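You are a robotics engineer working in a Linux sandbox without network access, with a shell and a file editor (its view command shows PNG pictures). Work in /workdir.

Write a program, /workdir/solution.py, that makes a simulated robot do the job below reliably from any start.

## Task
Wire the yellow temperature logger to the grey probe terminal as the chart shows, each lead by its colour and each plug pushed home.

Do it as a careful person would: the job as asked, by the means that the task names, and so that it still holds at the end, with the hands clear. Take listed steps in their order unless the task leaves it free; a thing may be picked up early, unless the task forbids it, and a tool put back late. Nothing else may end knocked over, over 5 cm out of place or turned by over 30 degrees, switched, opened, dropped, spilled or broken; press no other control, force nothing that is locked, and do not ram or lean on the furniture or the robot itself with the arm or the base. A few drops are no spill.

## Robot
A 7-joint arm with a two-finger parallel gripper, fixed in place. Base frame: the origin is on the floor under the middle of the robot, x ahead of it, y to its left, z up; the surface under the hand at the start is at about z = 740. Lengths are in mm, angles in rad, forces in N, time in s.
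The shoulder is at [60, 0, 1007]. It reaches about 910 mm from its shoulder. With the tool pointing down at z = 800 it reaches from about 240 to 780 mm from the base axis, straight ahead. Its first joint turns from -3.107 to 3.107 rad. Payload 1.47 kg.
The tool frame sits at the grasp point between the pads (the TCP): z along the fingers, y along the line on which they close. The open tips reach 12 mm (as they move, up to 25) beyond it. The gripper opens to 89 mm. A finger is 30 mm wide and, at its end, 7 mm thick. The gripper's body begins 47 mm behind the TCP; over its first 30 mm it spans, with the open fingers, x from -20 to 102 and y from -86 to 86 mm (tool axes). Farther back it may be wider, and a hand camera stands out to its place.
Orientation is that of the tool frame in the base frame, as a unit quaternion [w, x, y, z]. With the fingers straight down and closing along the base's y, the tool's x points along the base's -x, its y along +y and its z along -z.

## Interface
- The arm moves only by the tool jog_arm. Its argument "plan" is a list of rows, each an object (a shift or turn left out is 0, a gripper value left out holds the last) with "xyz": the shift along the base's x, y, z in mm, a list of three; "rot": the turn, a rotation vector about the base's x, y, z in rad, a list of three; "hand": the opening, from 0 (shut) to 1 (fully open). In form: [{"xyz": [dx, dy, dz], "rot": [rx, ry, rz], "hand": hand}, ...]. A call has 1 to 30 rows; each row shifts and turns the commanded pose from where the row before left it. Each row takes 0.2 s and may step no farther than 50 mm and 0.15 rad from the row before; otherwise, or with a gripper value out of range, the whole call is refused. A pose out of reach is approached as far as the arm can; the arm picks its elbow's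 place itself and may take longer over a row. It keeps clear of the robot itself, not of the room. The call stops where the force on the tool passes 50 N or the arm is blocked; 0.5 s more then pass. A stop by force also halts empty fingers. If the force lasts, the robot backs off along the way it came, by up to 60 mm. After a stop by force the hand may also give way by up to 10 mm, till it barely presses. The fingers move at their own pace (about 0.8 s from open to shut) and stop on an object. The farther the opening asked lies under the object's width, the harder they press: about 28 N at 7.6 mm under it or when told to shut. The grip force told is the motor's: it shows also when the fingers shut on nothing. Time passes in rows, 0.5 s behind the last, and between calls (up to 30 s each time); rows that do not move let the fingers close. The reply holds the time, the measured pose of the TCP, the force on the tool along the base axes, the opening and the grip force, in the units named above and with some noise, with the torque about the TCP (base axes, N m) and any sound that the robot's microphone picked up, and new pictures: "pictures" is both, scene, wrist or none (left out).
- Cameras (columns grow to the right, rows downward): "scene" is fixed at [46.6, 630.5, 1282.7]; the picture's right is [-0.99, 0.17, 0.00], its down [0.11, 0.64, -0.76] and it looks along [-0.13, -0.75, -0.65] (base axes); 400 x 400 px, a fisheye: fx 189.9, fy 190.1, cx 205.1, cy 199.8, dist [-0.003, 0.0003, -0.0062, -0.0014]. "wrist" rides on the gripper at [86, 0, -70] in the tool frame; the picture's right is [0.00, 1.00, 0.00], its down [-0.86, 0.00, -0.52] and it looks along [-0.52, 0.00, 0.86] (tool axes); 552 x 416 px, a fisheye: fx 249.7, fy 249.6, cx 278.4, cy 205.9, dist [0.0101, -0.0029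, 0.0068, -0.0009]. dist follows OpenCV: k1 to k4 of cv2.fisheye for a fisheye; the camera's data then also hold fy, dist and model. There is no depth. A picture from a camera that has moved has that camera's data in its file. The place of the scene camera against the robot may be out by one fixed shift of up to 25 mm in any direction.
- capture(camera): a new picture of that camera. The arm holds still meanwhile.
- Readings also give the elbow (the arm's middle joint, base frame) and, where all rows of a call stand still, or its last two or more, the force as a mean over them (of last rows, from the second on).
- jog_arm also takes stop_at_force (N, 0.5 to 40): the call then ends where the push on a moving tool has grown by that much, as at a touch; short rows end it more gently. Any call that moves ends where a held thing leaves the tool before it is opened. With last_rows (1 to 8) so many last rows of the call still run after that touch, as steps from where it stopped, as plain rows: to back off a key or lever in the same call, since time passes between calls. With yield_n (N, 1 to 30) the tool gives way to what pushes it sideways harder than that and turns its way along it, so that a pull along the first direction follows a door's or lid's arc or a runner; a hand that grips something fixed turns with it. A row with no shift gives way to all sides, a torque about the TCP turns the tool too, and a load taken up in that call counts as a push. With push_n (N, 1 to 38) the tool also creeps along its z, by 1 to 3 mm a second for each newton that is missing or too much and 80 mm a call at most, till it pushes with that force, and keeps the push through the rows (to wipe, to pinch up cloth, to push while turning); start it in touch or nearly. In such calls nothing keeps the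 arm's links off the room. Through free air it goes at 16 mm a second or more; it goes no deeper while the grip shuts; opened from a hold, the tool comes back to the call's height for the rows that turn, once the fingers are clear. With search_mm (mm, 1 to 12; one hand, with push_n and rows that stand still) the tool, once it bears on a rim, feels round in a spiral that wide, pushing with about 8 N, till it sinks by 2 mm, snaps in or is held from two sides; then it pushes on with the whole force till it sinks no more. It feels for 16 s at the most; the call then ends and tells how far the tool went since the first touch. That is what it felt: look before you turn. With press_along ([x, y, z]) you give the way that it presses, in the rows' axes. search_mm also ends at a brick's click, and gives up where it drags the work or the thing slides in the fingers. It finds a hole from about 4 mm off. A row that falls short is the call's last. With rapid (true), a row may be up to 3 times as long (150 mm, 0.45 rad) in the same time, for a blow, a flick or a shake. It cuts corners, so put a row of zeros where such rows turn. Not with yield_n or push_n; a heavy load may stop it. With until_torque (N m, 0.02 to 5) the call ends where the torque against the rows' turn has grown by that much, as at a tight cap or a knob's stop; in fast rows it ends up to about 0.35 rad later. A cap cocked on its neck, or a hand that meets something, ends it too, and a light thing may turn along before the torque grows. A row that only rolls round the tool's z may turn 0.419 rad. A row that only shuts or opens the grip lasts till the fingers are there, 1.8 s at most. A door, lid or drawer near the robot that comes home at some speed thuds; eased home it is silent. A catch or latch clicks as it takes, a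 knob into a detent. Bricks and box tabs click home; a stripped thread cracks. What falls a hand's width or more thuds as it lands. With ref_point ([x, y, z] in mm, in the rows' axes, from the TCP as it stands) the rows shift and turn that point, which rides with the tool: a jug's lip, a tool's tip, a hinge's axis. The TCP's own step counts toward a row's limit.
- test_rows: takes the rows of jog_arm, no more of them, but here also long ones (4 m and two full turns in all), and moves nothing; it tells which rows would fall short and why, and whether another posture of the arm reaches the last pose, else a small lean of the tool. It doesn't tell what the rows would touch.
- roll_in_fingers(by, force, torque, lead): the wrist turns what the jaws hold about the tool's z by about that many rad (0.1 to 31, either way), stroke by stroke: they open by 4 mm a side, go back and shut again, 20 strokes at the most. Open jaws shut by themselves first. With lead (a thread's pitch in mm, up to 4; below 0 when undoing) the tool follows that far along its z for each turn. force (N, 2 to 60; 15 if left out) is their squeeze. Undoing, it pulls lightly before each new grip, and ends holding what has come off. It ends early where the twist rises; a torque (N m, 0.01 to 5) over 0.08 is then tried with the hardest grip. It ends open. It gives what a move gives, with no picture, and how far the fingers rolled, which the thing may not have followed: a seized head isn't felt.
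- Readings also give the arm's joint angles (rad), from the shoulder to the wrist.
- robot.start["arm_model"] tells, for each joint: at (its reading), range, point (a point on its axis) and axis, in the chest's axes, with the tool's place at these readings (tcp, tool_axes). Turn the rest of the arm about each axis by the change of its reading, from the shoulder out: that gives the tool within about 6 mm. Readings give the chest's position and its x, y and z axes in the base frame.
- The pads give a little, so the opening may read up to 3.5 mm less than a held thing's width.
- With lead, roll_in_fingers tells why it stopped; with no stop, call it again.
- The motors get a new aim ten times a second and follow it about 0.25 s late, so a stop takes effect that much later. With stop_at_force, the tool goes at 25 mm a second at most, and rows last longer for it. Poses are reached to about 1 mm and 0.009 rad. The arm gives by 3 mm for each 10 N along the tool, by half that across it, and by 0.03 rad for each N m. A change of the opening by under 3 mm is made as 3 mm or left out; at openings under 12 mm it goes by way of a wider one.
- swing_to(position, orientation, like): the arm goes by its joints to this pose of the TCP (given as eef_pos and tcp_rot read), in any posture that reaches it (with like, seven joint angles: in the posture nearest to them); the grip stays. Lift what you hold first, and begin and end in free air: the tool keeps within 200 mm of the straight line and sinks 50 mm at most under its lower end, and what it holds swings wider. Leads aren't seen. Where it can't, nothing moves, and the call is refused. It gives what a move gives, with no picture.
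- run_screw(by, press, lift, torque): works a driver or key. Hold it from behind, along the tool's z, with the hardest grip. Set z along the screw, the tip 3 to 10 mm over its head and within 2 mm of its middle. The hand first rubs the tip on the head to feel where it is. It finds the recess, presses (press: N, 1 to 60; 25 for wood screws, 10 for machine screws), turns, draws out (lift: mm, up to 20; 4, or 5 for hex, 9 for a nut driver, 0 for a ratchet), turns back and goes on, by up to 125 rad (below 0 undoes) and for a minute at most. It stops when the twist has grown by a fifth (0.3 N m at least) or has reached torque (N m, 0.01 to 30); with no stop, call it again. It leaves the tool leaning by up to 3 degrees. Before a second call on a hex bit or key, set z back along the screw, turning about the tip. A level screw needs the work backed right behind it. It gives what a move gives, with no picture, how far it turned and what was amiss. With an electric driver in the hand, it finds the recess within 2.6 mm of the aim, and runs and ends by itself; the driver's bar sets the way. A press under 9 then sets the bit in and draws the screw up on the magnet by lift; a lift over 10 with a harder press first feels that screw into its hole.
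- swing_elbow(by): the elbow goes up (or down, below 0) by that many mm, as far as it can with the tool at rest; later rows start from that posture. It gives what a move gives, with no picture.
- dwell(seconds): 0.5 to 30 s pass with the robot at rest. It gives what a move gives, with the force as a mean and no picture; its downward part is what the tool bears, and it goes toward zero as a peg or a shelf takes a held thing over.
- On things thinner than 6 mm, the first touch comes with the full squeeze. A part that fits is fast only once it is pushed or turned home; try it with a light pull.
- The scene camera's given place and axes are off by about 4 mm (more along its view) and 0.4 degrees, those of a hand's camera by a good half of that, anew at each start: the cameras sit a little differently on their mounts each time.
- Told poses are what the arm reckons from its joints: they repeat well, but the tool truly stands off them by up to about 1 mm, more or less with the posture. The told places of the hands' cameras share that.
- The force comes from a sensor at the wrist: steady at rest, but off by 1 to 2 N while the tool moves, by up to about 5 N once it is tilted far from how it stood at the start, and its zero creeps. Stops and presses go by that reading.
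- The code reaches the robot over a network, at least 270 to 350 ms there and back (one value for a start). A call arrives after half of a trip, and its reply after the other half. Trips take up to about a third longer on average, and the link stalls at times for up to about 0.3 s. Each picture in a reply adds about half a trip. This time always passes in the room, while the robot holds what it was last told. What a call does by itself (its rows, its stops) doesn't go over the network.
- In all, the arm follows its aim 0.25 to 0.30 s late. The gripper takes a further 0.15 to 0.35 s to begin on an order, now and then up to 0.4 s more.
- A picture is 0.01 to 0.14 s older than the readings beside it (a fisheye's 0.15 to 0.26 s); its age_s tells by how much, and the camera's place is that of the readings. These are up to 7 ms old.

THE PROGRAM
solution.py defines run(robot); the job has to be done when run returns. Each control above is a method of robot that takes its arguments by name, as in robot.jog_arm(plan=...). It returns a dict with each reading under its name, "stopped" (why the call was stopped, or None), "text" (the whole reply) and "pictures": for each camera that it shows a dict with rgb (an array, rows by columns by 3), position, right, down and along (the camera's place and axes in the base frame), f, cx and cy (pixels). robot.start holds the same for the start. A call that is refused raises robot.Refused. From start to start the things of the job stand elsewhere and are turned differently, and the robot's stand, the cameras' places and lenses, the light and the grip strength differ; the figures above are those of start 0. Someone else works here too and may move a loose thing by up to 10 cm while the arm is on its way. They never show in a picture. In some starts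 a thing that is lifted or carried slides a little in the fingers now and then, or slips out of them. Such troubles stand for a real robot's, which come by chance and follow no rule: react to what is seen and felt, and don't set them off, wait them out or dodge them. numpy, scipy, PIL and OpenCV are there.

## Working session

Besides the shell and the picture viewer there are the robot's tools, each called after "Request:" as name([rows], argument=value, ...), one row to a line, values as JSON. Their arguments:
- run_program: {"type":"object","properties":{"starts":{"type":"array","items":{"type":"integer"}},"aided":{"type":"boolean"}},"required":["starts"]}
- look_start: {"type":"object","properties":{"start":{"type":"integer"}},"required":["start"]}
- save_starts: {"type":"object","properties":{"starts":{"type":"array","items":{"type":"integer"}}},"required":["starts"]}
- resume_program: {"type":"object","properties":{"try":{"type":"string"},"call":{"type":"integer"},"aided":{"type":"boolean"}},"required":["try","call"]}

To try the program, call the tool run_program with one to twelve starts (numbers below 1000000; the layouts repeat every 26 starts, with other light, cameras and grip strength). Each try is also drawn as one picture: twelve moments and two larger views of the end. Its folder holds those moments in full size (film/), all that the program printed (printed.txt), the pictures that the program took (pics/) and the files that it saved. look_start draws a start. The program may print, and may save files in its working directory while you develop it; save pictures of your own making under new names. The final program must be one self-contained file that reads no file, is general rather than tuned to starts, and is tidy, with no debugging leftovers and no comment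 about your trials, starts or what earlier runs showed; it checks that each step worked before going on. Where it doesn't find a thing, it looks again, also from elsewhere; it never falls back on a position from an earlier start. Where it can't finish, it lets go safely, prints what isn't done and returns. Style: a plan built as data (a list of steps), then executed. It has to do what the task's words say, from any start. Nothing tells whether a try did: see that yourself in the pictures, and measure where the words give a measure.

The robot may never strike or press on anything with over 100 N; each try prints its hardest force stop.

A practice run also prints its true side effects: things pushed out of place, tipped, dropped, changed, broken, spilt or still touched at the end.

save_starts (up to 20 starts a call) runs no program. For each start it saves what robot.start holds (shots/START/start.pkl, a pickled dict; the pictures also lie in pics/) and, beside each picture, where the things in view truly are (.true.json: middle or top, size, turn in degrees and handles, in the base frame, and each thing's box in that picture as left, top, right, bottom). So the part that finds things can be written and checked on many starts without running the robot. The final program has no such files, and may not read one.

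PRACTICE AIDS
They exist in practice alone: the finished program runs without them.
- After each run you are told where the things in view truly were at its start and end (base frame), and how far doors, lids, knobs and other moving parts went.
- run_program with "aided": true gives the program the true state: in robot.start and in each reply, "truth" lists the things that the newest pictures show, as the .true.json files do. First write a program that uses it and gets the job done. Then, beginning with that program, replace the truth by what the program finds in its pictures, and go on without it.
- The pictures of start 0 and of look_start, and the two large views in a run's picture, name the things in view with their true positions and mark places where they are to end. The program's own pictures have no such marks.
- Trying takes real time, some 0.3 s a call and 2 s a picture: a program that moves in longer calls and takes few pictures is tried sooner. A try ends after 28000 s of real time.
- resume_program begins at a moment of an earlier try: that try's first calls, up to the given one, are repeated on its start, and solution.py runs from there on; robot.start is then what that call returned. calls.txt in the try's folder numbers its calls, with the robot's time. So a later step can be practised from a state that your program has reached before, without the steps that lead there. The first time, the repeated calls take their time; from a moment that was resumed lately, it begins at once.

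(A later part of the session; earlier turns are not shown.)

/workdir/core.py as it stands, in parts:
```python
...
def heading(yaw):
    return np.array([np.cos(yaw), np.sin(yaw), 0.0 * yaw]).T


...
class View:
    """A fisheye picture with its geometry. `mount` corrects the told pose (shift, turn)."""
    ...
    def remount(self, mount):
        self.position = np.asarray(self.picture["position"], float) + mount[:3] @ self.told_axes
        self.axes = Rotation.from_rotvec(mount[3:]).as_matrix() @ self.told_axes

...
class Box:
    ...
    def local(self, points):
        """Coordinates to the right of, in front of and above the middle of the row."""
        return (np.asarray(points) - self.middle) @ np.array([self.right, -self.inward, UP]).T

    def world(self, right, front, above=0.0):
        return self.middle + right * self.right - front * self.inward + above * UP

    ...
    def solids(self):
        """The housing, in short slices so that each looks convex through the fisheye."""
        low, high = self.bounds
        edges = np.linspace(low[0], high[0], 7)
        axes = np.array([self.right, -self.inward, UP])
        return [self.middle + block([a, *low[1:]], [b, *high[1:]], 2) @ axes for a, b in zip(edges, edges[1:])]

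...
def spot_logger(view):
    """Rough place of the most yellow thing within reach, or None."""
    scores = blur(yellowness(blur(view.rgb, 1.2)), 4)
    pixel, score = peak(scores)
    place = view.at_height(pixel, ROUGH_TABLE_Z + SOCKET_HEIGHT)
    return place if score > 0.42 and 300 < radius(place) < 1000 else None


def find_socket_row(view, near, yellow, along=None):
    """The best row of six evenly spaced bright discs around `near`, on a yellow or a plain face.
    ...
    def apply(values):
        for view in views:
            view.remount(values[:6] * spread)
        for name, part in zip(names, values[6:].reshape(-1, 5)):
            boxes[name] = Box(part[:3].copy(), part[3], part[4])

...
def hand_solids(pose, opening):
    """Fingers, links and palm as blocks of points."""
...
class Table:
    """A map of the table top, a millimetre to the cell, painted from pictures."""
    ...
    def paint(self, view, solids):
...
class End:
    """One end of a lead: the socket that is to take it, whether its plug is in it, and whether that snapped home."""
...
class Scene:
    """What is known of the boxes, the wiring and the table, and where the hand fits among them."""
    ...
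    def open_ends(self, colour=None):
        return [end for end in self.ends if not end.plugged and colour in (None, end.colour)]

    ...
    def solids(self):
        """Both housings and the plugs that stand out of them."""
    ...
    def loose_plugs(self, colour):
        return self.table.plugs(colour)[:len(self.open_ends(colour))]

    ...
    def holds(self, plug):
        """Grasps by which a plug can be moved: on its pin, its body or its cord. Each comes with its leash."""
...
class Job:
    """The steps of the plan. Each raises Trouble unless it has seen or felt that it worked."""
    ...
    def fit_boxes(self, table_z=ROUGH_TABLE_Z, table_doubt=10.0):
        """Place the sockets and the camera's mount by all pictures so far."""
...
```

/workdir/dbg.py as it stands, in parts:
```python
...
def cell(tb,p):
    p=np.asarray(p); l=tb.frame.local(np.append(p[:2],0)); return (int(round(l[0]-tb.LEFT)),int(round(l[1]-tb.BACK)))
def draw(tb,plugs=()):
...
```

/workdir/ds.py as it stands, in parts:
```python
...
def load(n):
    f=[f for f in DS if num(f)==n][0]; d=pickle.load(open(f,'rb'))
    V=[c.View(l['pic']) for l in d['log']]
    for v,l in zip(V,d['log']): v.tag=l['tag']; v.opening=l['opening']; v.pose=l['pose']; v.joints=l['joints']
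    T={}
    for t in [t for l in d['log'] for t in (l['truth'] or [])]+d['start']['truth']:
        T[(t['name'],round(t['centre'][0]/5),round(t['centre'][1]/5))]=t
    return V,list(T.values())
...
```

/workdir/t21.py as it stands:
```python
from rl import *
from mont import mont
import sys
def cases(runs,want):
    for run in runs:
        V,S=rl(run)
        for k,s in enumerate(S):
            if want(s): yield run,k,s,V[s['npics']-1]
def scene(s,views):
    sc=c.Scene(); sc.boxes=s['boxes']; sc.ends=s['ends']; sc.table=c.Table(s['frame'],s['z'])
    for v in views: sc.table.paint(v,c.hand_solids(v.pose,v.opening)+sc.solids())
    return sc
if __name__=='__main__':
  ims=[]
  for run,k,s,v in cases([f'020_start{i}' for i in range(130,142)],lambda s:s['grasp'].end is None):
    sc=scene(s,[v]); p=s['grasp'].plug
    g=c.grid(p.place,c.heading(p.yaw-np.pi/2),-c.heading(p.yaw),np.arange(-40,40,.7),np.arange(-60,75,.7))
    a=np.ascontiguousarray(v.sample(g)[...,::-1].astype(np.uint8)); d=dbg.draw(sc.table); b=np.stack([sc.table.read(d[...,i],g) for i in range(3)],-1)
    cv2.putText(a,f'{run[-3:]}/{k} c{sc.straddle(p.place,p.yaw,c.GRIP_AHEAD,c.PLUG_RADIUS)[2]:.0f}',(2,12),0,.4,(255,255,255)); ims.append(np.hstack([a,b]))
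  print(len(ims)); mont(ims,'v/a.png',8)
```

View /workdir/runs/031_start193/film.png

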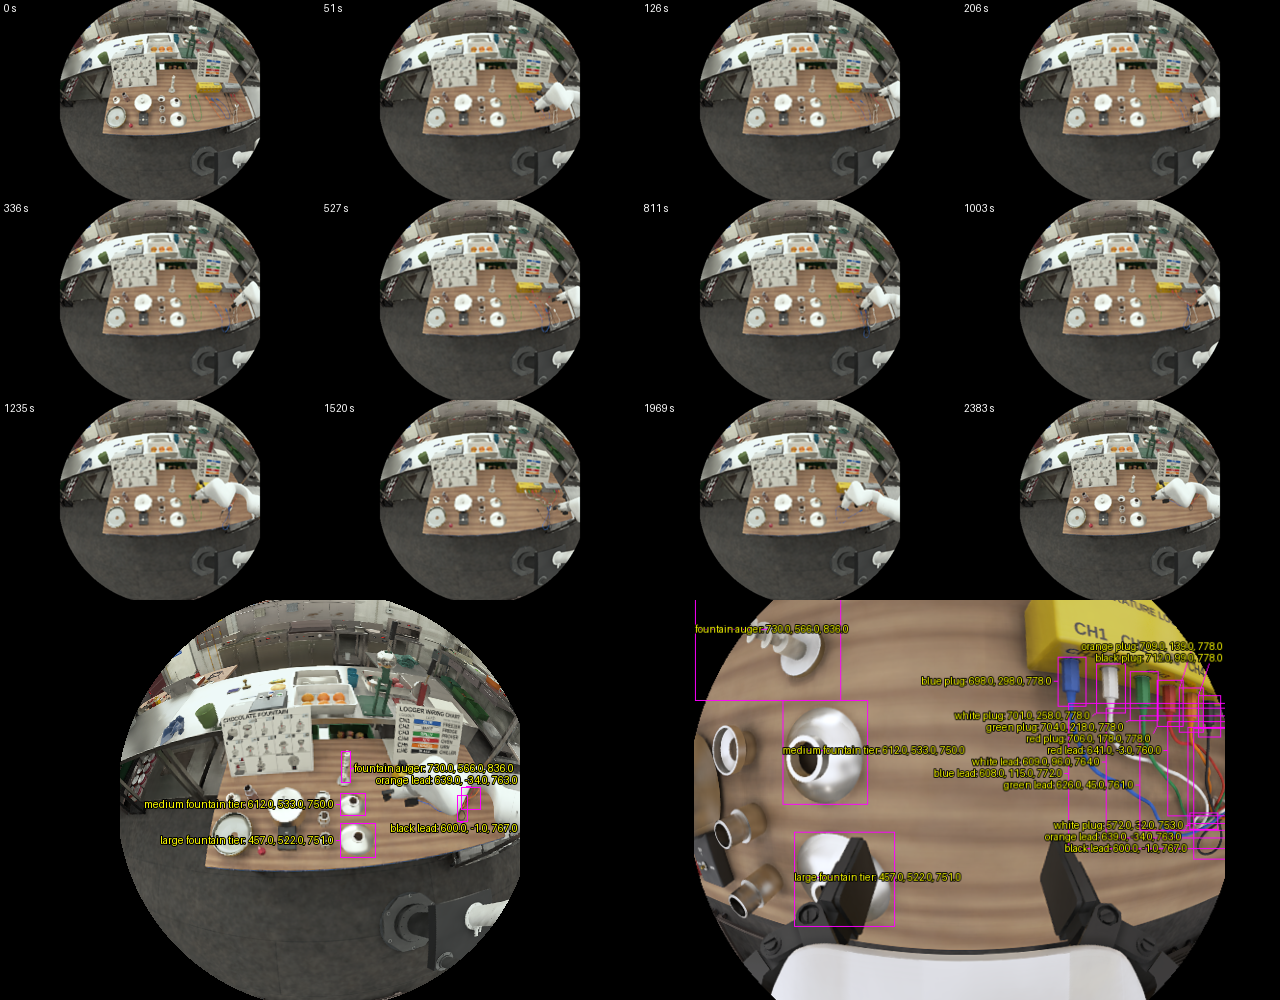

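```bash
cd /workdir; ls runs/031_start193 runs/031_start193/film; ls runs/031_start193/pics | wc -l; ls runs/031_start193/pics | tail -4; head -c 1500 runs/031_start193/calls.txt; cat dev.py
```

```text
runs/031_start193:
calls.txt
film
film.png
pics
printed.txt
solution.py

runs/031_start193/film:
00_0s.png
01_51s.png
02_126s.png
03_206s.png
04_336s.png
05_527s.png
06_811s.png
07_1003s.png
08_1235s.png
09_1520s.png
10_1969s.png
11_2383s.png
624
983_wrist.json
983_wrist.png
990_wrist.json
990_wrist.png
1 2.9 s jog_arm
2 3.2 s capture
3 5.3 s jog_arm
4 5.7 s capture
5 8.4 s jog_arm
6 8.7 s capture
7 11.3 s jog_arm
8 11.6 s capture
9 14.0 s jog_arm
10 17.1 s swing_to
11 22.1 s swing_to
12 22.4 s capture
13 24.1 s swing_to
14 24.5 s capture
15 26.6 s swing_to
16 27.1 s capture
17 29.4 s swing_to
18 29.8 s capture
19 32.1 s swing_to
20 32.4 s capture
21 35.5 s jog_arm
22 37.4 s jog_arm
23 42.5 s jog_arm
24 45.8 s jog_arm
25 51.2 s jog_arm
26 54.2 s swing_to
27 57.4 s jog_arm
28 57.8 s capture
29 60.1 s swing_to
30 60.4 s capture
31 63.0 s swing_to
32 63.3 s capture
33 65.6 s swing_to
34 65.9 s capture
35 73.8 s swing_to
36 74.2 s capture
37 81.5 s jog_arm
38 84.1 s jog_arm
39 87.5 s jog_arm
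40 91.0 s jog_arm
41 92.3 s jog_arm
42 94.4 s jog_arm
43 98.1 s jog_arm
44 100.3 s jog_arm
45 102.2 s jog_arm
46 107.6 s jog_arm
47 109.1 s swing_to
48 111.3 s jog_arm
49 111.6 s capture
50 113.6 s swing_to
51 114.0 s capture
52 116.4 s swing_to
53 116.7 s capture
54 119.0 s swing_to
55 119.3 s capture
56 126.5 s swing_to
57 126.8 s capture
58 132.8 s jog_arm
59 134.5 s jog_arm
60 138.1 s jog_arm
61 141.5 s jog_arm
62 142.8 s jog_arm
63 144.9 s jog_arm
64 151.8 s jog_arm
65 154.3 s jog_arm
66 156.1 s jog_arm
67 161.3 s jog_arm
68 162.8 s swing_to
69 165.3 s jog_arm
70 165.6 s capture
71 167.7 s swing_to
72 168.0 s capture
73 170.4 s swing_to
74 170.7 s capture
75 173.8 s swing_to
76 174.1 s capture
77 179.4 s swing_to
78 179.9 s capture
79 182.9 s swing_to
80 183.2 s capture
81 186.4 s jog_a"""Development wrapper: logs calls and maps to files."""
import sys; sys.path.insert(0,'/workdir')
import core as c, dbg, numpy as np, cv2, pickle, time, traceback, functools
np.set_printoptions(suppress=True,precision=1,linewidth=250)
LOG=None; N=[0]; STATE={}; T0=time.time()
def log(*a):
    global LOG
    if LOG is None: LOG=open('log.txt','w')
    print(*a,file=LOG,flush=True)
MAXT=3200; MAXTROUBLE=16
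class Abort(BaseException): pass
class Spy:
    def __init__(s,r): s.r=r; s.start=r.start; s.Refused=r.Refused; s.n=0; s.pics=[]; s.truth=None
    def swing_to(s,**k):
        try: return s.said(s.r.swing_to(**k),'swing',{})
        except s.Refused as e: log('   REFUSED swing',e); raise
    def jog_arm(s,plan,**k): return s.said(s.r.jog_arm(plan=plan,**k),len(plan),k)
    def said(s,r,rows,k):
        s.n+=1; s.last=r
        j=STATE.get('job'); b=j and j.scene.boxes.get('logger')
        loc=b.local(r['eef_pos']) if b else np.array(r['eef_pos'])
        extra=' '.join(f'{a}={np.round(v,1)}' for a,v in k.items() if a not in('press_along','ref_point'))
        log(f'   #{s.n} t={r["clock"]:.0f} rows={rows} {extra} -> {loc} w={r["grip_width"]}/{r["grip_force"]:.0f} el={(np.array(r["elbow"])-c.SHOULDER)@c.heading(c.bearing(r["eef_pos"])+np.pi/2):.0f} F={np.array(r.get("mean force",r["wrist_force"]))}',('HEARD '+str(r['heard'])) if 'heard' in r else '',('STOP '+str(r['stopped'])[:45]) if r['stopped'] else '',r.get('the tool went since the first touch',''))
        return r
    def capture(s,camera):
        r=s.r.capture(camera=camera); s.n+=1; s.truth=r.get('truth'); j=STATE['job']
        s.pics.append(dict(n=s.n,pic=r['pictures'][camera],truth=s.truth,pose=j.arm.pose.copy(),opening=j.arm.opening,where=STATE.get('where')))
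        log(f'   #{s.n} picture {len(s.pics)-1}')
        return r
def wrapm(name,after=None):
    f=getattr(c.Job,name,None)
    if f is None: return
    @functools.wraps(f)
    def g(self,*a,**k):
        STATE['job']=self; old=STATE.get('where'); STATE['where']=name
        log(f'{name} real={time.time()-T0:.0f}',*[desc(self,x) for x in a])
        if name=='choose_grasp' and (STATE['spy'].last['clock']>MAXT or STATE.get('troubles',0)>=MAXTROUBLE): raise Abort()
        try: r=f(self,*a,**k)
        except c.Trouble as e:
            if name=='wire_one_end': STATE['troubles']=STATE.get('troubles',0)+1
            else: log(f'!! {name}: {e}')
            raise
        finally: STATE['where']=old
        if after: after(self,r,*a)
        return r
    setattr(c.Job,name,g)
def desc(job,x):
    if isinstance(x,c.Grasp):
        l=job.scene.boxes['logger']
        return f'[{x.plug.colour} at {l.local(x.pose[:3])[:2]} yaw {c.wrap(x.pose[3]-l.yaw):.2f} pitch {x.pose[4]} open {x.opening:.1f} clutter 0 score {x.plug.score:.2f} cost {x.cost:.0f} -> '+(f'{x.end.box}{x.end.index}]' if x.end else f'tug {l.local(x.drag_to[:3])[:2]}]')
    return x if isinstance(x,(int,float,c.End)) else ''
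def drawmap(job,g):
    tb=job.scene.table; im=dbg.draw(tb,[p for k in {e.colour for e in job.scene.open_ends()} for p in job.scene.loose_plugs(k)] if STATE.get('slow') else [g.plug])
    for s in c.hand_solids(g.pose,g.opening)[:2]:
        cv2.polylines(im,[cv2.convexHull(np.array([dbg.cell(tb,p) for p in s],np.int32))],True,(0,255,255),1)
    if g.drag_to is not None: cv2.arrowedLine(im,dbg.cell(tb,g.pose[:3]),dbg.cell(tb,g.drag_to[:3]),(0,255,255),1)
    cv2.putText(im,f'{N[0]} #{STATE["spy"].n} {desc(job,g)}',(10,60),0,.5,(255,255,255)); cv2.imwrite(f'map{N[0]:02d}.png',im[40:540]); N[0]+=1
    STATE.setdefault('snaps',[]).append(pickle.dumps(dict(n=STATE['spy'].n,boxes=job.scene.boxes,ends=job.scene.ends,z=tb.z,frame=tb.frame,mount=job.arm.mount,grasp=g,npics=len(STATE['spy'].pics))))
    tr=STATE['spy'].truth
    if tr and g.end:
        t=min([t for t in tr if 'plug' in t['name']],key=lambda t:np.linalg.norm(np.array(t['centre'])-g.plug.place),default=None)
        if t: d=g.plug.place-t['centre']; log('   truth',t['name'],'along %.1f across %.1f z %.1f yaw %.1f tilt %s'%(d@c.heading(g.plug.yaw)+2.5,d@c.heading(g.plug.yaw+np.pi/2),d[2],(np.degrees(g.plug.yaw)-t['yaw'])%180-90,t.get('tilt')),'table',round(tb.z-t['foot_top_z'][0],1))
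def held(job,r,g,v):
    tr=STATE['spy'].truth
    if tr:
        p=job.arm.pose; ex=p[:3]-(c.fingertips_at(np.zeros(3),p[3],g.pose[4],c.GRIP_AHEAD,c.GRIP_BELOW)[:3])
        t=min([t for t in tr if 'plug' in t['name']],key=lambda t:np.linalg.norm(np.array(t['centre'])-ex),default=None)
        if t: d=t['centre']-ex; log('   held',t['name'],'along %.1f across %.1f z %.1f yaw %.1f tilt %s'%(d@c.heading(p[3])-2.5,d@c.heading(p[3]+np.pi/2),d[2],(t['yaw']-np.degrees(p[3]))%180-90,t.get('tilt')))
for n in 'find_logger find_terminal read_wiring map_table wire_one_end pick tug carry insert press_from_behind press_again set_down inspect'.split(): wrapm(n)
wrapm('choose_grasp',drawmap); wrapm('check_hold',held)
def run(robot,body=None):
    spy=STATE['spy']=Spy(robot)
    try: (body or c.run)(spy)
    except Abort: print('ABORTED')
    except Exception: log(traceback.format_exc()); print(traceback.format_exc()[-600:])
    j=STATE['job']
    print('HOME',sum(e.home for e in j.scene.ends),'of',sum(e.plugged for e in j.scene.ends),'sim',round(spy.last['clock']),'real',round(time.time()-T0),'calls',spy.n,'maps',N[0])
    pickle.dump(dict(pics=spy.pics,snaps=STATE.get('snaps')),open('log.pkl','wb'))
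```

```bash
cd /workdir && cat > pv.py <<'E'
"""Montage of wrist pictures of a plain run: pv.py RUN first last maxcount [x y dist]"""
import sys,glob,json,cv2,numpy as np,os
run=sys.argv[1]; a,b,m=map(int,sys.argv[2:5])
fs=sorted(glob.glob(f'runs/{run}/pics/*_wrist.png'),key=lambda f:int(os.path.basename(f).split('_')[0]))
out=[]
for f in fs:
    n=int(os.path.basename(f).split('_')[0])
    if not a<=n<=b: continue
    j=json.load(open(f[:-3]+'json'))
    if len(sys.argv)>5:
        x,y,d=map(float,sys.argv[5:8])
        if np.hypot(j['position'][0]-x,j['position'][1]-y)>d: continue
    im=cv2.imread(f)[:330,36:516].copy(); cv2.putText(im,f"{n} {np.round(j['position'][:2])}",(150,320),0,.6,(0,255,255),2); out.append(im)
print(len(out))
if len(out)>m: out=[out[int(i)] for i in np.linspace(0,len(out)-1,m)]
c=4 if len(out)>6 else 3 if len(out)>4 else 2
while len(out)%c: out.append(out[0]*0)
cv2.imwrite('v/a.png',np.vstack([np.hstack(out[i:i+c]) for i in range(0,len(out),c)]))
E
python3 - <<'E'
import glob,json,os,numpy as np
fs=sorted(glob.glob('/workdir/runs/031_start193/pics/*_wrist.json'),key=lambda f:int(os.path.basename(f).split('_')[0]))
for f in fs[-10:]: print(os.path.basename(f),np.round(json.load(open(f))['position']))
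E
```

```text
1142_wrist.json [611. 193. 962.]
1144_wrist.json [632. 384. 962.]
1146_wrist.json [632. 385. 962.]
1148_wrist.json [610. 193. 962.]
1150_wrist.json [624.   3. 962.]
1152_wrist.json [ 643. -195.  962.]
1154_wrist.json [ 643. -196.  962.]
1156_wrist.json [624.   3. 961.]
1158_wrist.json [610. 192. 962.]
1160_wrist.json [632. 384. 962.]
```

```bash
cd /workdir && python3 pv.py 031_start193 0 800 16 624 3 6
```

```text
30
```

View /workdir/v/a.png

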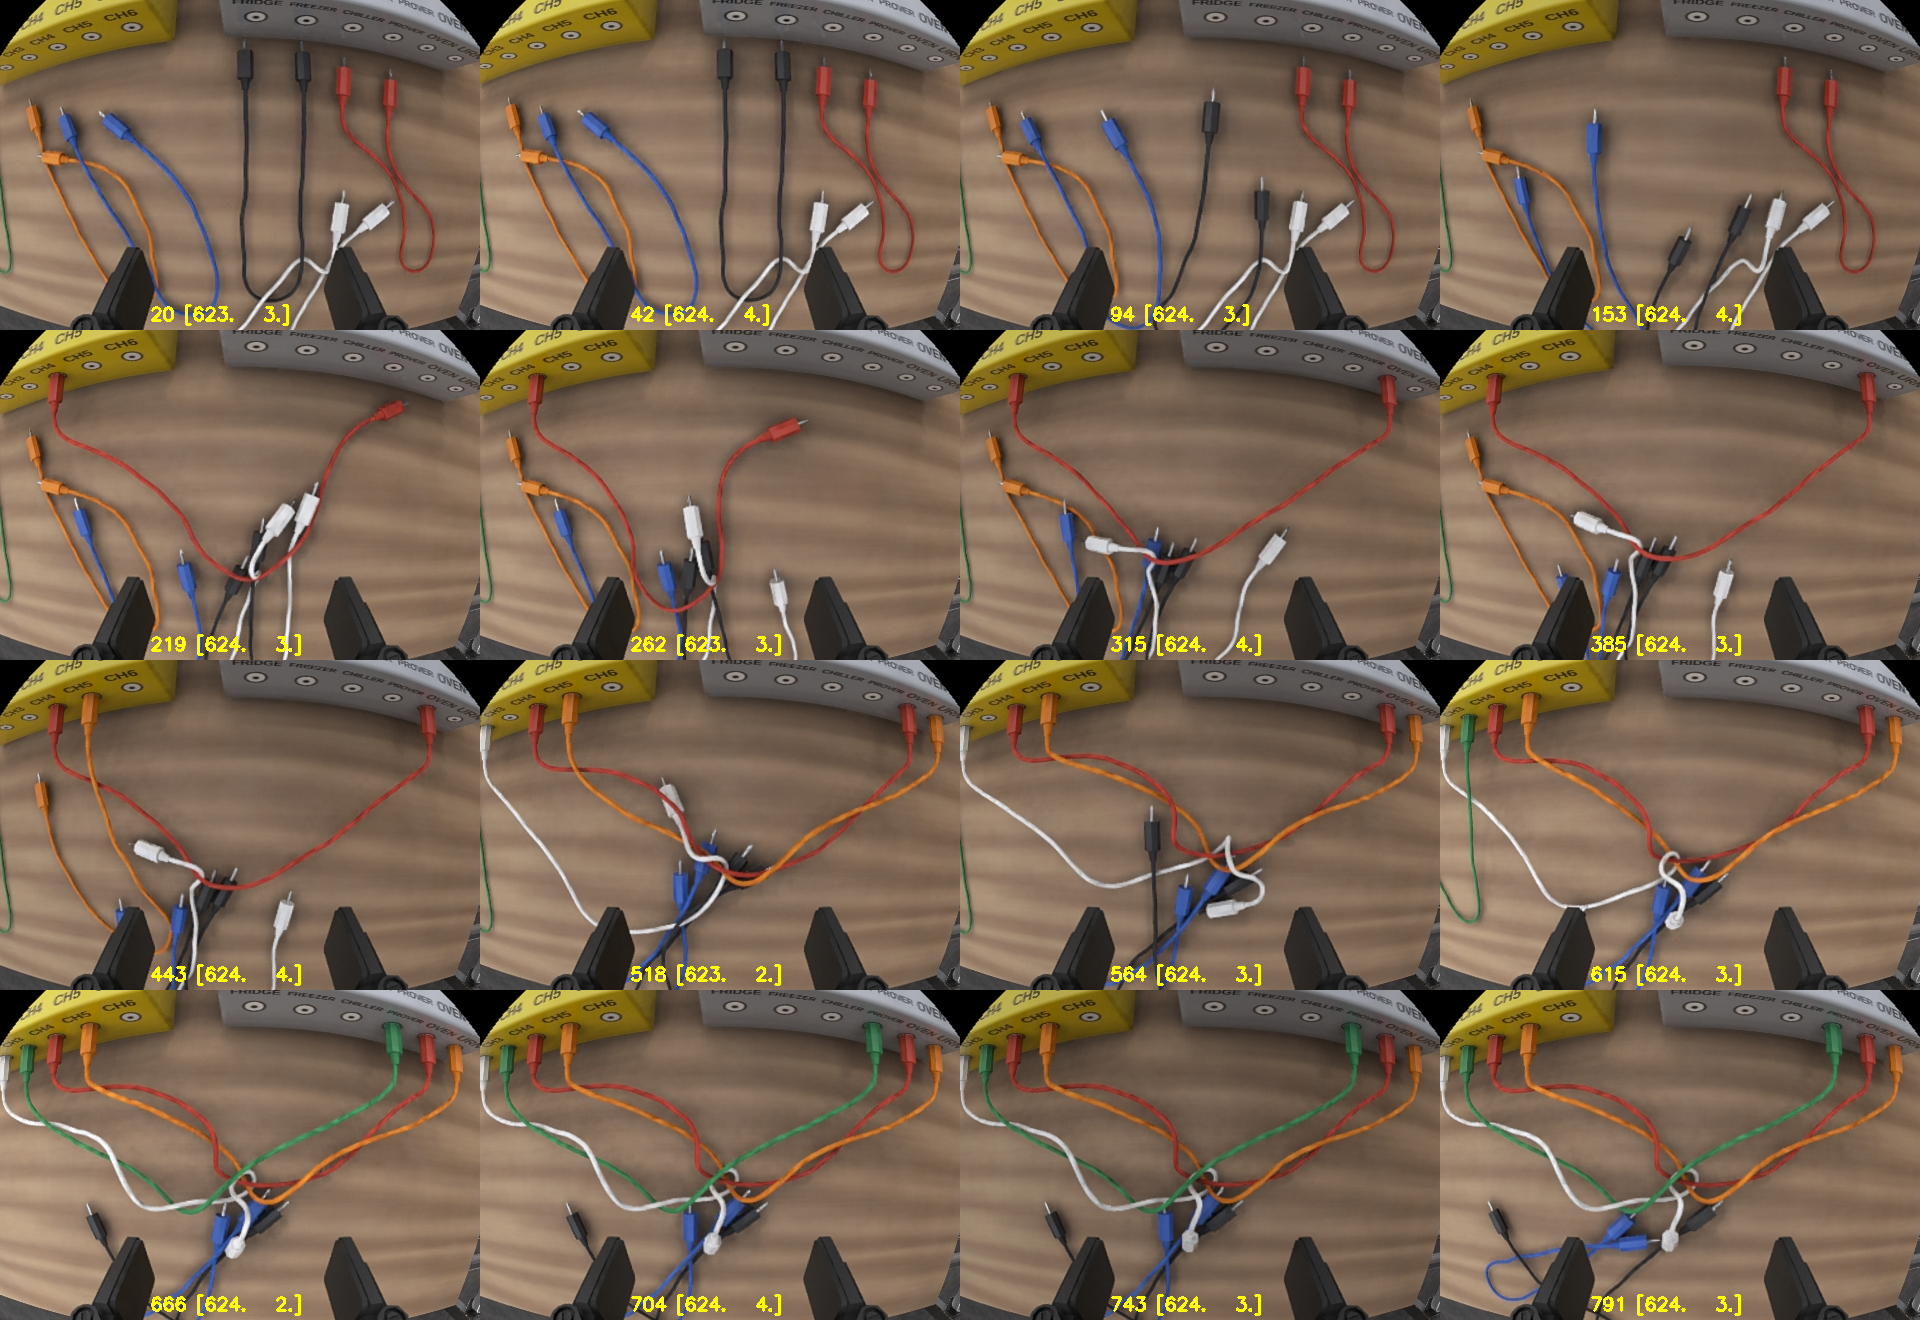

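```bash
cd /workdir && cat > fin.py <<'E'
"""Last inspection pictures of each try of a run."""
import sys,glob,os,cv2,numpy as np
rows=[]
for d in sorted(glob.glob(f'runs/{sys.argv[1]}_*')):
    fs=sorted(glob.glob(d+'/pics/*_wrist.png'),key=lambda f:int(os.path.basename(f).split('_')[0]))[-4:]
    ims=[cv2.imread(f)[10:190,70:490] for f in (fs[1],fs[2])]
    im=np.hstack(ims); cv2.putText(im,d.split('start')[1],(5,170),0,.7,(0,255,255),2); rows.append(im)
if len(rows)%2: rows.append(rows[0]*0)
cv2.imwrite('v/a.png',np.vstack([np.hstack(rows[i:i+2]) for i in range(0,len(rows),2)]))
E
python3 fin.py 031
```

```text
(no output)
```

View /workdir/v/a.png

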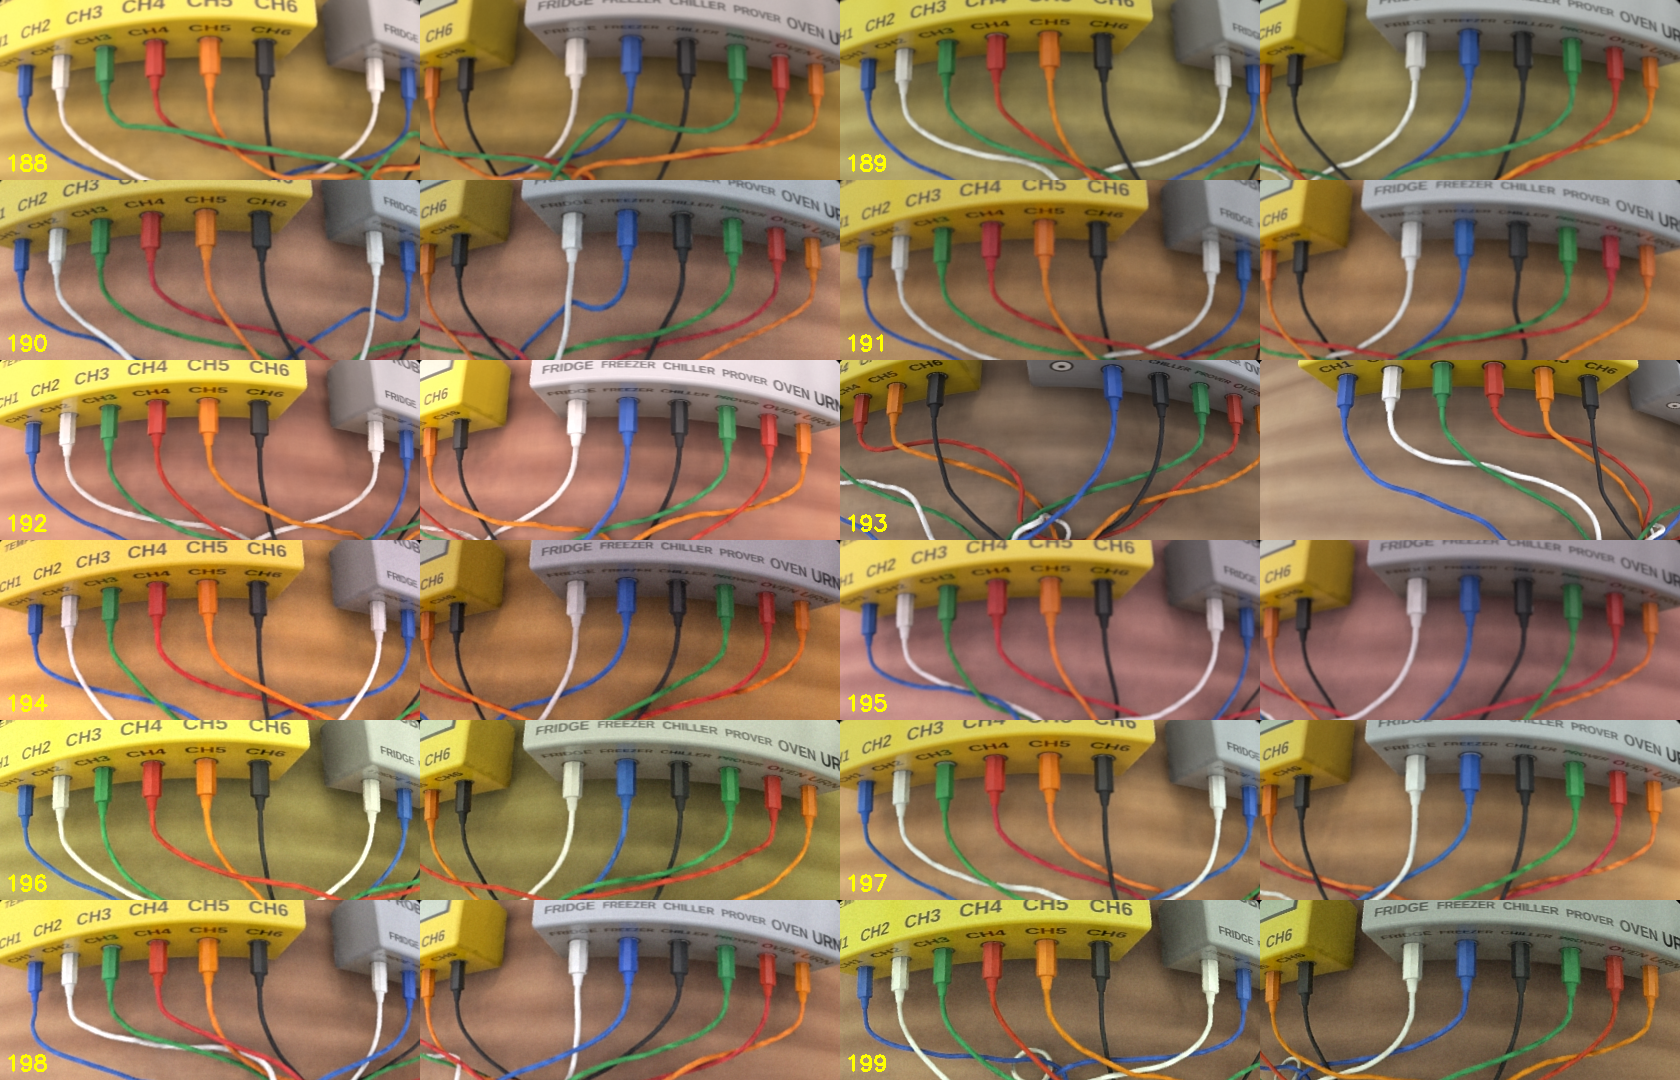

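```bash
cd /workdir && cat t34.py; cat dbg.py; cat runs/031_start193/pics/1150_wrist.json; ls runs/031_start193/pics | sort -n | grep png | head -14 | tr '\n' ' '
```

```text
"""t34.py run n:k ... : what the planner would now do at that moment"""
from t21 import *
import time
ims=[]
for a in sys.argv[1:]:
    r,n,k=a.split(':'); k=int(k); V,S=rl(f'{r}_start{n}'); s=S[k]
    if k==-1:
        g=s['grasp']
        if g.end: s['ends'][[str(e) for e in s['ends']].index(str(g.end))].plugged=True
        vs=[v for v in V[s['npics']:] if v.where=='choose_grasp'][:9]
    else: vs=[v for v in V[S[k-1]['npics'] if k else 0:s['npics']] if v.where=='choose_grasp']
    sc=scene(s,vs); sc.loose={k:sc.loose_plugs(k) for k in c.COLOURS if sc.open_ends(k)}; t1=time.time()
    j=c.Job.__new__(c.Job); j.scene=sc; j.tried=[]; g=j.best_grasp(); t2=time.time()
    print(a,'%.1f'%(t2-t1),{k[:3]:int(sc.patience(k)) for k in sc.loose},g.plug.colour,round(g.cost),g.end and g.end.box,g.opening)
    im=dbg.draw(sc.table,sum(sc.loose.values(),[g.plug]))
    for q in c.hand_solids(g.pose,g.opening)[:2]: cv2.polylines(im,[cv2.convexHull(np.array([dbg.cell(sc.table,p) for p in q],np.int32))],True,(0,255,255),1)
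    if g.drag_to is not None: cv2.arrowedLine(im,dbg.cell(sc.table,g.pose[:3]),dbg.cell(sc.table,g.drag_to[:3]),(0,255,255),1)
    x=int(np.clip(dbg.cell(sc.table,g.pose[:3])[0],220,800)); im=im[150:520,x-220:x+220].copy(); cv2.putText(im,a,(2,14),0,.5,(255,255,255)); ims.append(im)
mont(ims,'v/a.png',4)
import numpy as np, cv2
import core as c
COL=np.array([(255,90,0),(255,255,255),(0,200,0),(0,0,255),(0,150,255),(0,0,0)],float)
def cell(tb,p):
    p=np.asarray(p); l=tb.frame.local(np.append(p[:2],0)); return (int(round(l[0]-tb.LEFT)),int(round(l[1]-tb.BACK)))
def draw(tb,plugs=()):
    im=np.where(tb.bare[...,None]>0.5,140.,90.)*np.array([1,1,1.]); im[tb.bare<.5]=(140,70,140)
    for s,k in zip(tb.shares,COL): im=im*(1-s[...,None])+s[...,None]*k
    im=im.astype(np.uint8).copy()
    for p in plugs:
        a=cell(tb,p.place); cv2.line(im,a,cell(tb,p.place+30*c.heading(p.yaw)),(255,255,0),1); cv2.circle(im,a,2,(255,0,255),-1)
        cv2.putText(im,'%d'%(p.score*100),(a[0]+8,a[1]),0,.4,(0,255,255))
        if p.cord is not None:
            for q in p.cord[::2]: cv2.circle(im,cell(tb,q),1,(255,0,255),-1)
    return im
{"position": [623.9, 3.0, 962.4], "right": [0.0692, -0.9976, 0.0036], "down": [-0.9693, -0.0664, 0.2367], "along": [-0.236, -0.02, -0.9716], "f": 249.7, "cx": 278.4, "cy": 205.9, "fy": 249.6, "dist": [0.0101, -0.0029, 0.0068, -0.0009], "model": "fisheye", "age_s": 0.166}000_scene.png 000_wrist.png 002_wrist.png 005_wrist.png 007_wrist.png 010_wrist.png 015_wrist.png 018_wrist.png 020_wrist.png 023_wrist.png 025_wrist.png 037_wrist.png 039_wrist.png 042_wrist.png 
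```

```bash
cd /workdir && cat > pl.py <<'E'
"""Scene of a plain run from its pictures."""
import glob,os,json,cv2,numpy as np,core as c,dbg
from scipy.spatial.transform import Rotation as R
np.set_printoptions(suppress=True,precision=1,linewidth=200)
CAM=np.array([[0,1,0],[-.857,0,-.515],[-.515,0,.857]])
def views(run):
    out={}
    for f in sorted(glob.glob(f'runs/{run}/pics/*_wrist.png'),key=lambda f:int(os.path.basename(f).split('_')[0])):
        j=json.load(open(f[:-3]+'json')); j['rgb']=cv2.imread(f)[...,::-1]; v=c.View(j)
        T=R.from_matrix(v.told_axes.T@CAM); y,p,r=(T*R.from_euler('x',np.pi)).as_euler('ZYX')
        v.pose=np.array([*(np.array(j['position'])-T.apply([86,0,-70])),y,-p,r]); out[int(os.path.basename(f).split('_')[0])]=v
    return out
def base(run):
    V=views(run); L=list(V.values()); j=c.Job.__new__(c.Job); j.scene=c.Scene(); j.arm=type('A',(),{})(); j.tried=[]
    b=j.scene.boxes; b['logger']=lg=c.find_socket_row(L[1],c.spot_logger(L[1]),True)
    b['terminal']=c.find_socket_row(L[3],lg.world(300,0),False,lg.right); j.views=L[1:4]; j.fit_boxes(); j.views+=L[6:10]; j.fit_boxes()
    j.z=np.median([v.pose[2] for v in L[12:]])-c.LOOK_HEIGHT; j.fit_boxes(j.z,.5)
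    for v in L: v.remount(j.arm.mount)
    return j,V
def at(j,V,ns,open_):
    sc=j.scene; sc.ends=[c.End(k,b,i,plugged=(k,b) not in open_ and k not in open_) for ch,(k,s) in enumerate(zip(c.COLOURS,[1,0,3,4,5,2])) for b,i in(('logger',ch),('terminal',s))]
    sc.table=c.Table(sc.boxes['logger'],j.z)
    for n in ns:
        if n in V: sc.table.paint(V[n],c.hand_solids(V[n].pose,89)+sc.solids())
    sc.loose={k:sc.loose_plugs(k) for k in c.COLOURS if sc.open_ends(k)}
    return sc
E
cat > t50.py <<'E'
from pl import *
j,V=base('031_start193')
sc=at(j,V,range(1146,1153),[('white','terminal')])
for p in sc.loose['white']: print(sc.table.frame.local(p.place),p.yaw,p.score,len(p.cord),len(list(sc.holds(p))))
im=dbg.draw(sc.table,sc.loose['white'])[150:500,350:800]
a=cv2.resize(im,None,fx=2,fy=2); b=cv2.resize(V[1150].rgb[...,::-1].astype(np.uint8)[100:333,160:400],None,fx=3,fy=3,interpolation=cv2.INTER_CUBIC)
cv2.imwrite('v/a.png',np.hstack([a[:699],b]))
E
python3 t50.py
```

```text
[-379.5  -22.1  -36.4] -2.4412229443912428 0.9364697074890137 10 0
```

View /workdir/v/a.png

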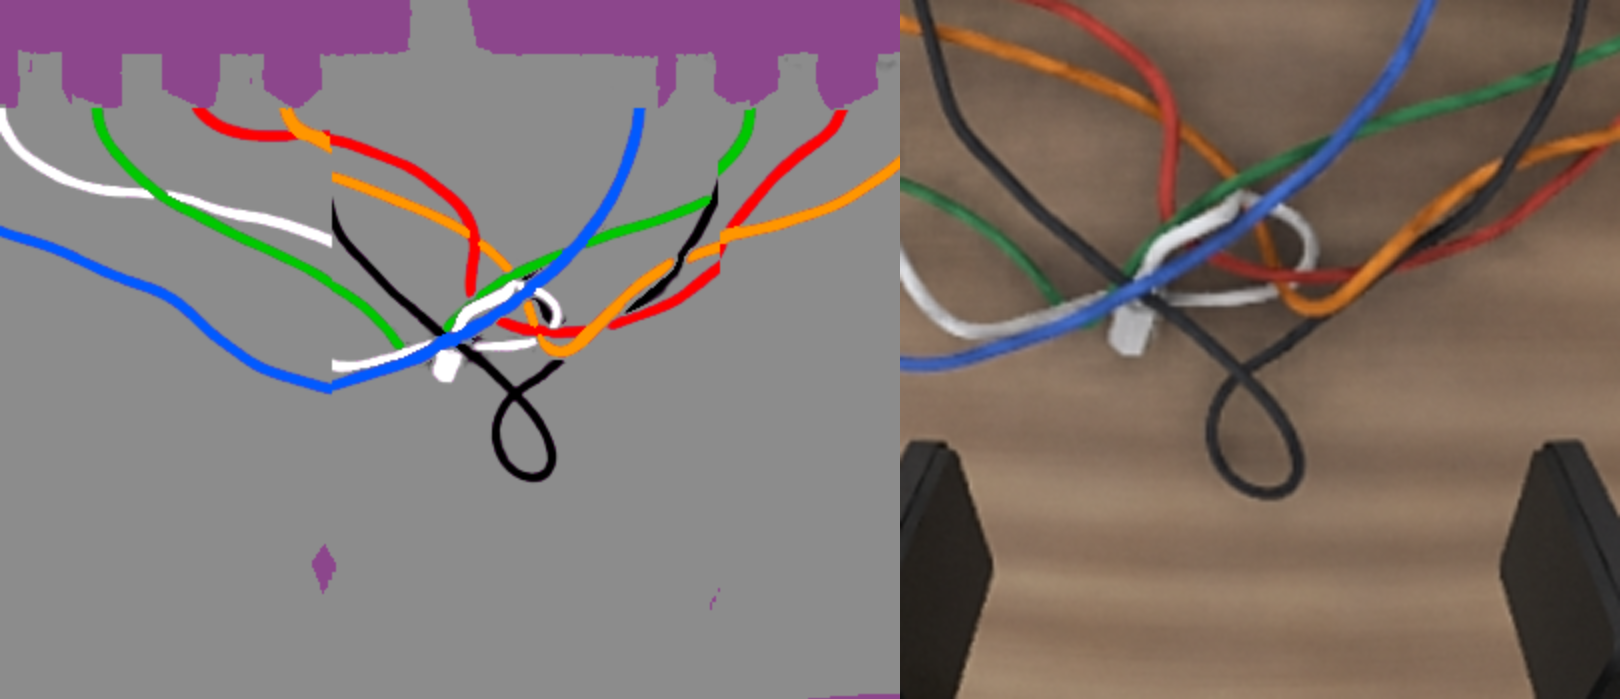

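```bash
cd /workdir && cat > t51.py <<'E'
from pl import *
import sys
ims=[]
for run in sys.argv[1:]:
    j,V=base(run); lg=j.scene.boxes['logger']
    held=[n for n,v in V.items() if v.pose[2]<j.z+120 and n>30]
    print(run,held)
    for n in held[-5:]:
        prev=max(k for k in V if k<n)
        col=[]
        for k,sl in((prev,np.s_[60:300,158:398]),(n,np.s_[150:390,158:398])):
            im=cv2.resize(V[k].rgb[...,::-1].astype(np.uint8)[sl],None,fx=1.4,fy=1.4,interpolation=cv2.INTER_CUBIC); cv2.putText(im,f'{run[-3:]} {k}',(5,20),0,.6,(0,255,255),2); col.append(im)
        ims.append(np.vstack(col))
cv2.imwrite('v/a.png',np.vstack([np.hstack(ims[i:i+5]) for i in range(0,len(ims),5)]))
E
python3 t51.py 031_start196 031_start198
```

```text
031_start196 [213, 251, 302, 338, 397, 436, 563, 590, 617, 645, 707, 756, 784]
031_start198 [141, 180, 284, 335, 371, 399, 427, 455, 483, 511, 539, 567, 674]
```

View /workdir/v/a.png

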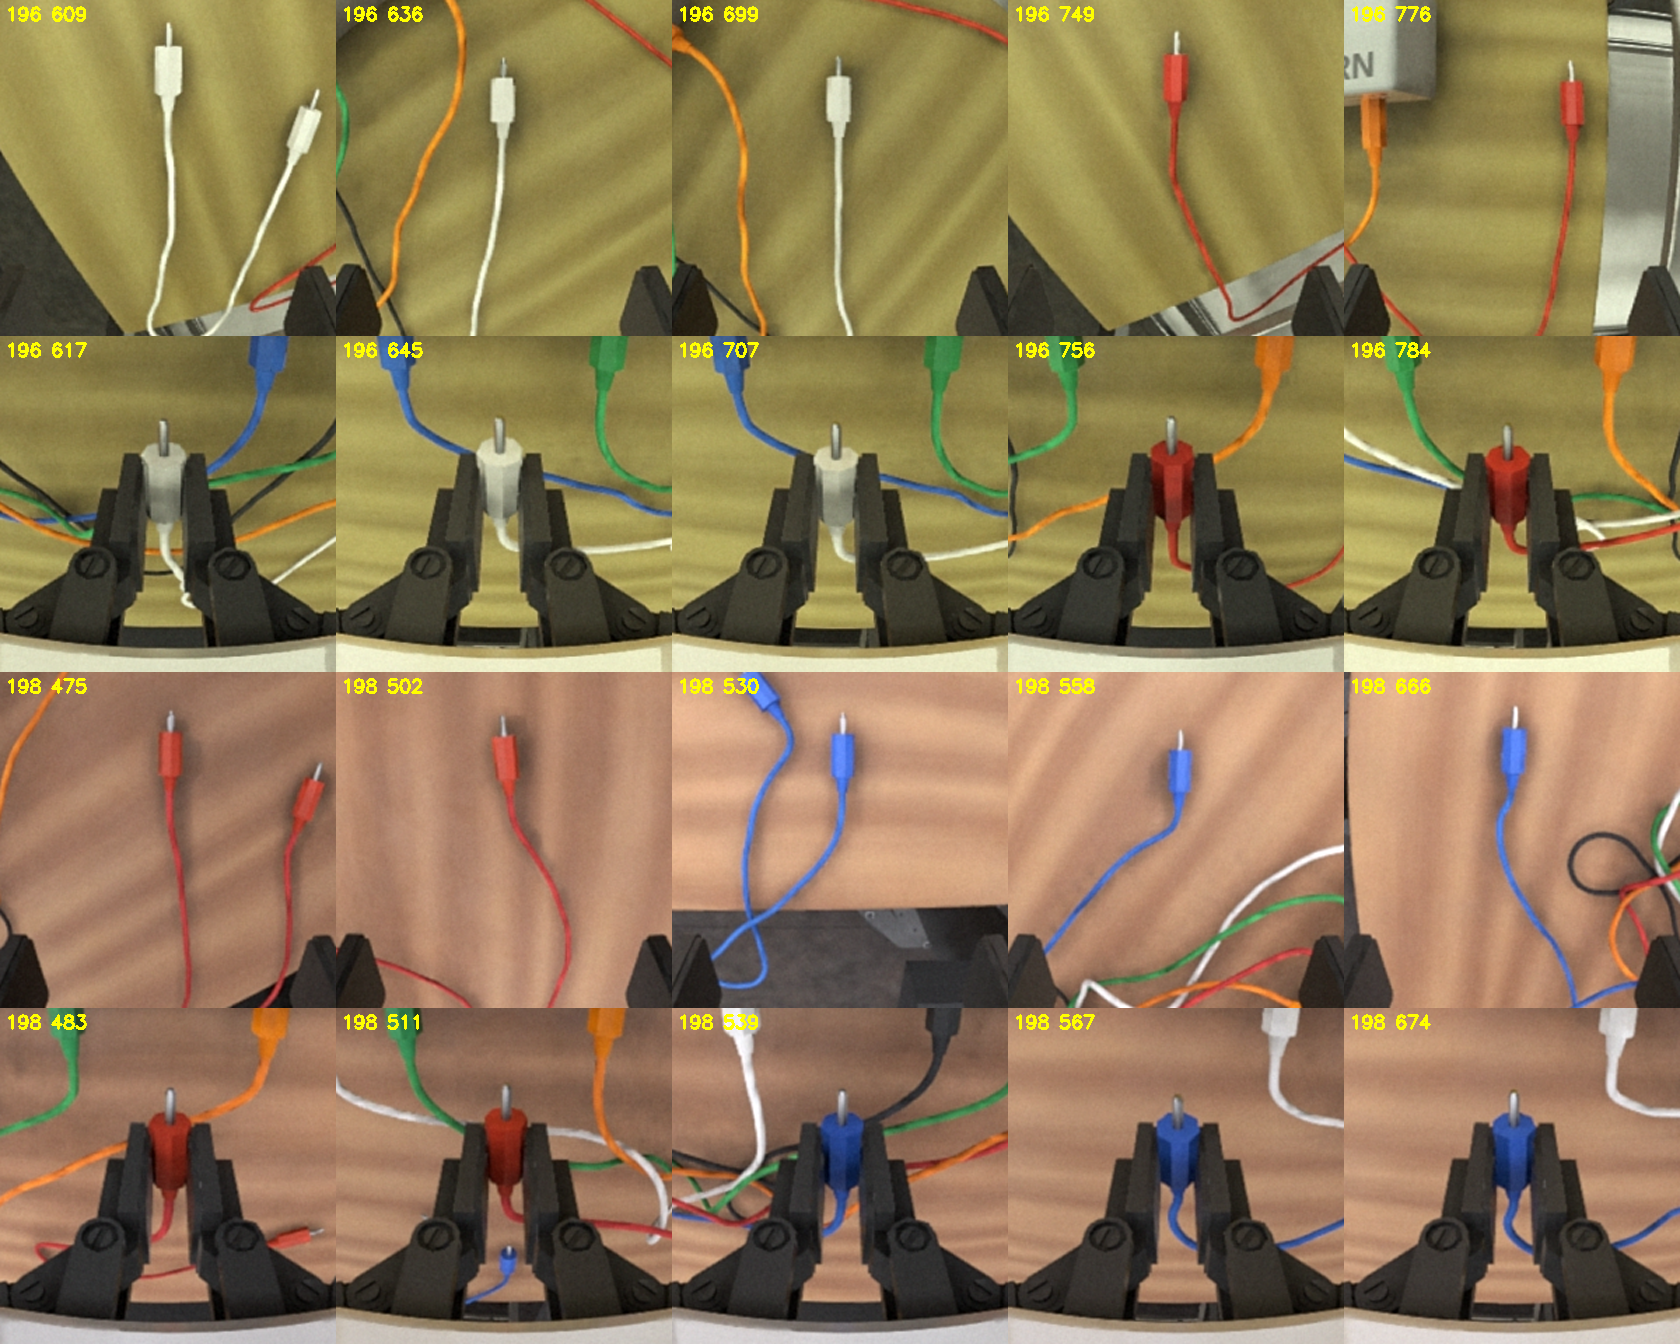

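```bash
cd /workdir && cat > t52.py <<'E'
"""t52.py RUN first last [x0 x1]: maps at each survey of a plain run"""
from pl import *
import sys
run=sys.argv[1]; a,b=map(int,sys.argv[2:4]); x0,x1=map(int,sys.argv[4:6]) if len(sys.argv)>4 else (100,1020)
j,V=base(run); N=list(V); P=np.array([V[n].pose[:3] for n in N[6:10]])
tag=[int(np.argmin(d)) if (d:=np.linalg.norm(P[:,:2]-V[n].pose[:2],axis=1)).min()<6 else -1 for n in N]
ims=[]; i=10
while i<len(N)-3:
    if tag[i:i+4] in([0,1,2,3],[3,2,1,0]):
        k=i+4
        while k<len(N) and tag[k]<0 and V[N[k]].pose[2]>j.z+120: k+=1
        if a<=N[i]<=b:
            sc=j.scene; sc.ends=[]; sc.table=c.Table(sc.boxes['logger'],j.z)
            for n in N[i:k]: sc.table.paint(V[n],c.hand_solids(V[n].pose,89)+sc.solids())
            im=dbg.draw(sc.table); p=V[N[k-1]].pose
            cv2.circle(im,dbg.cell(sc.table,p[:3]+(51+65*p[4])*c.heading(p[3])),14,(0,255,255),2)
            im=cv2.resize(im[150:540,x0:x1],None,fx=.5,fy=.5,interpolation=cv2.INTER_AREA); cv2.putText(im,str(N[i]),(2,190),0,.5,(0,255,255)); ims.append(im)
        i=k
    else: i+=1
n=1900//ims[0].shape[1]
while len(ims)%n: ims.append(ims[0]*0)
cv2.imwrite('v/a.png',np.vstack([np.hstack(ims[i:i+n]) for i in range(0,len(ims),n)]))
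E
python3 t52.py 031_start196 0 900
```

```text
(no output)
```

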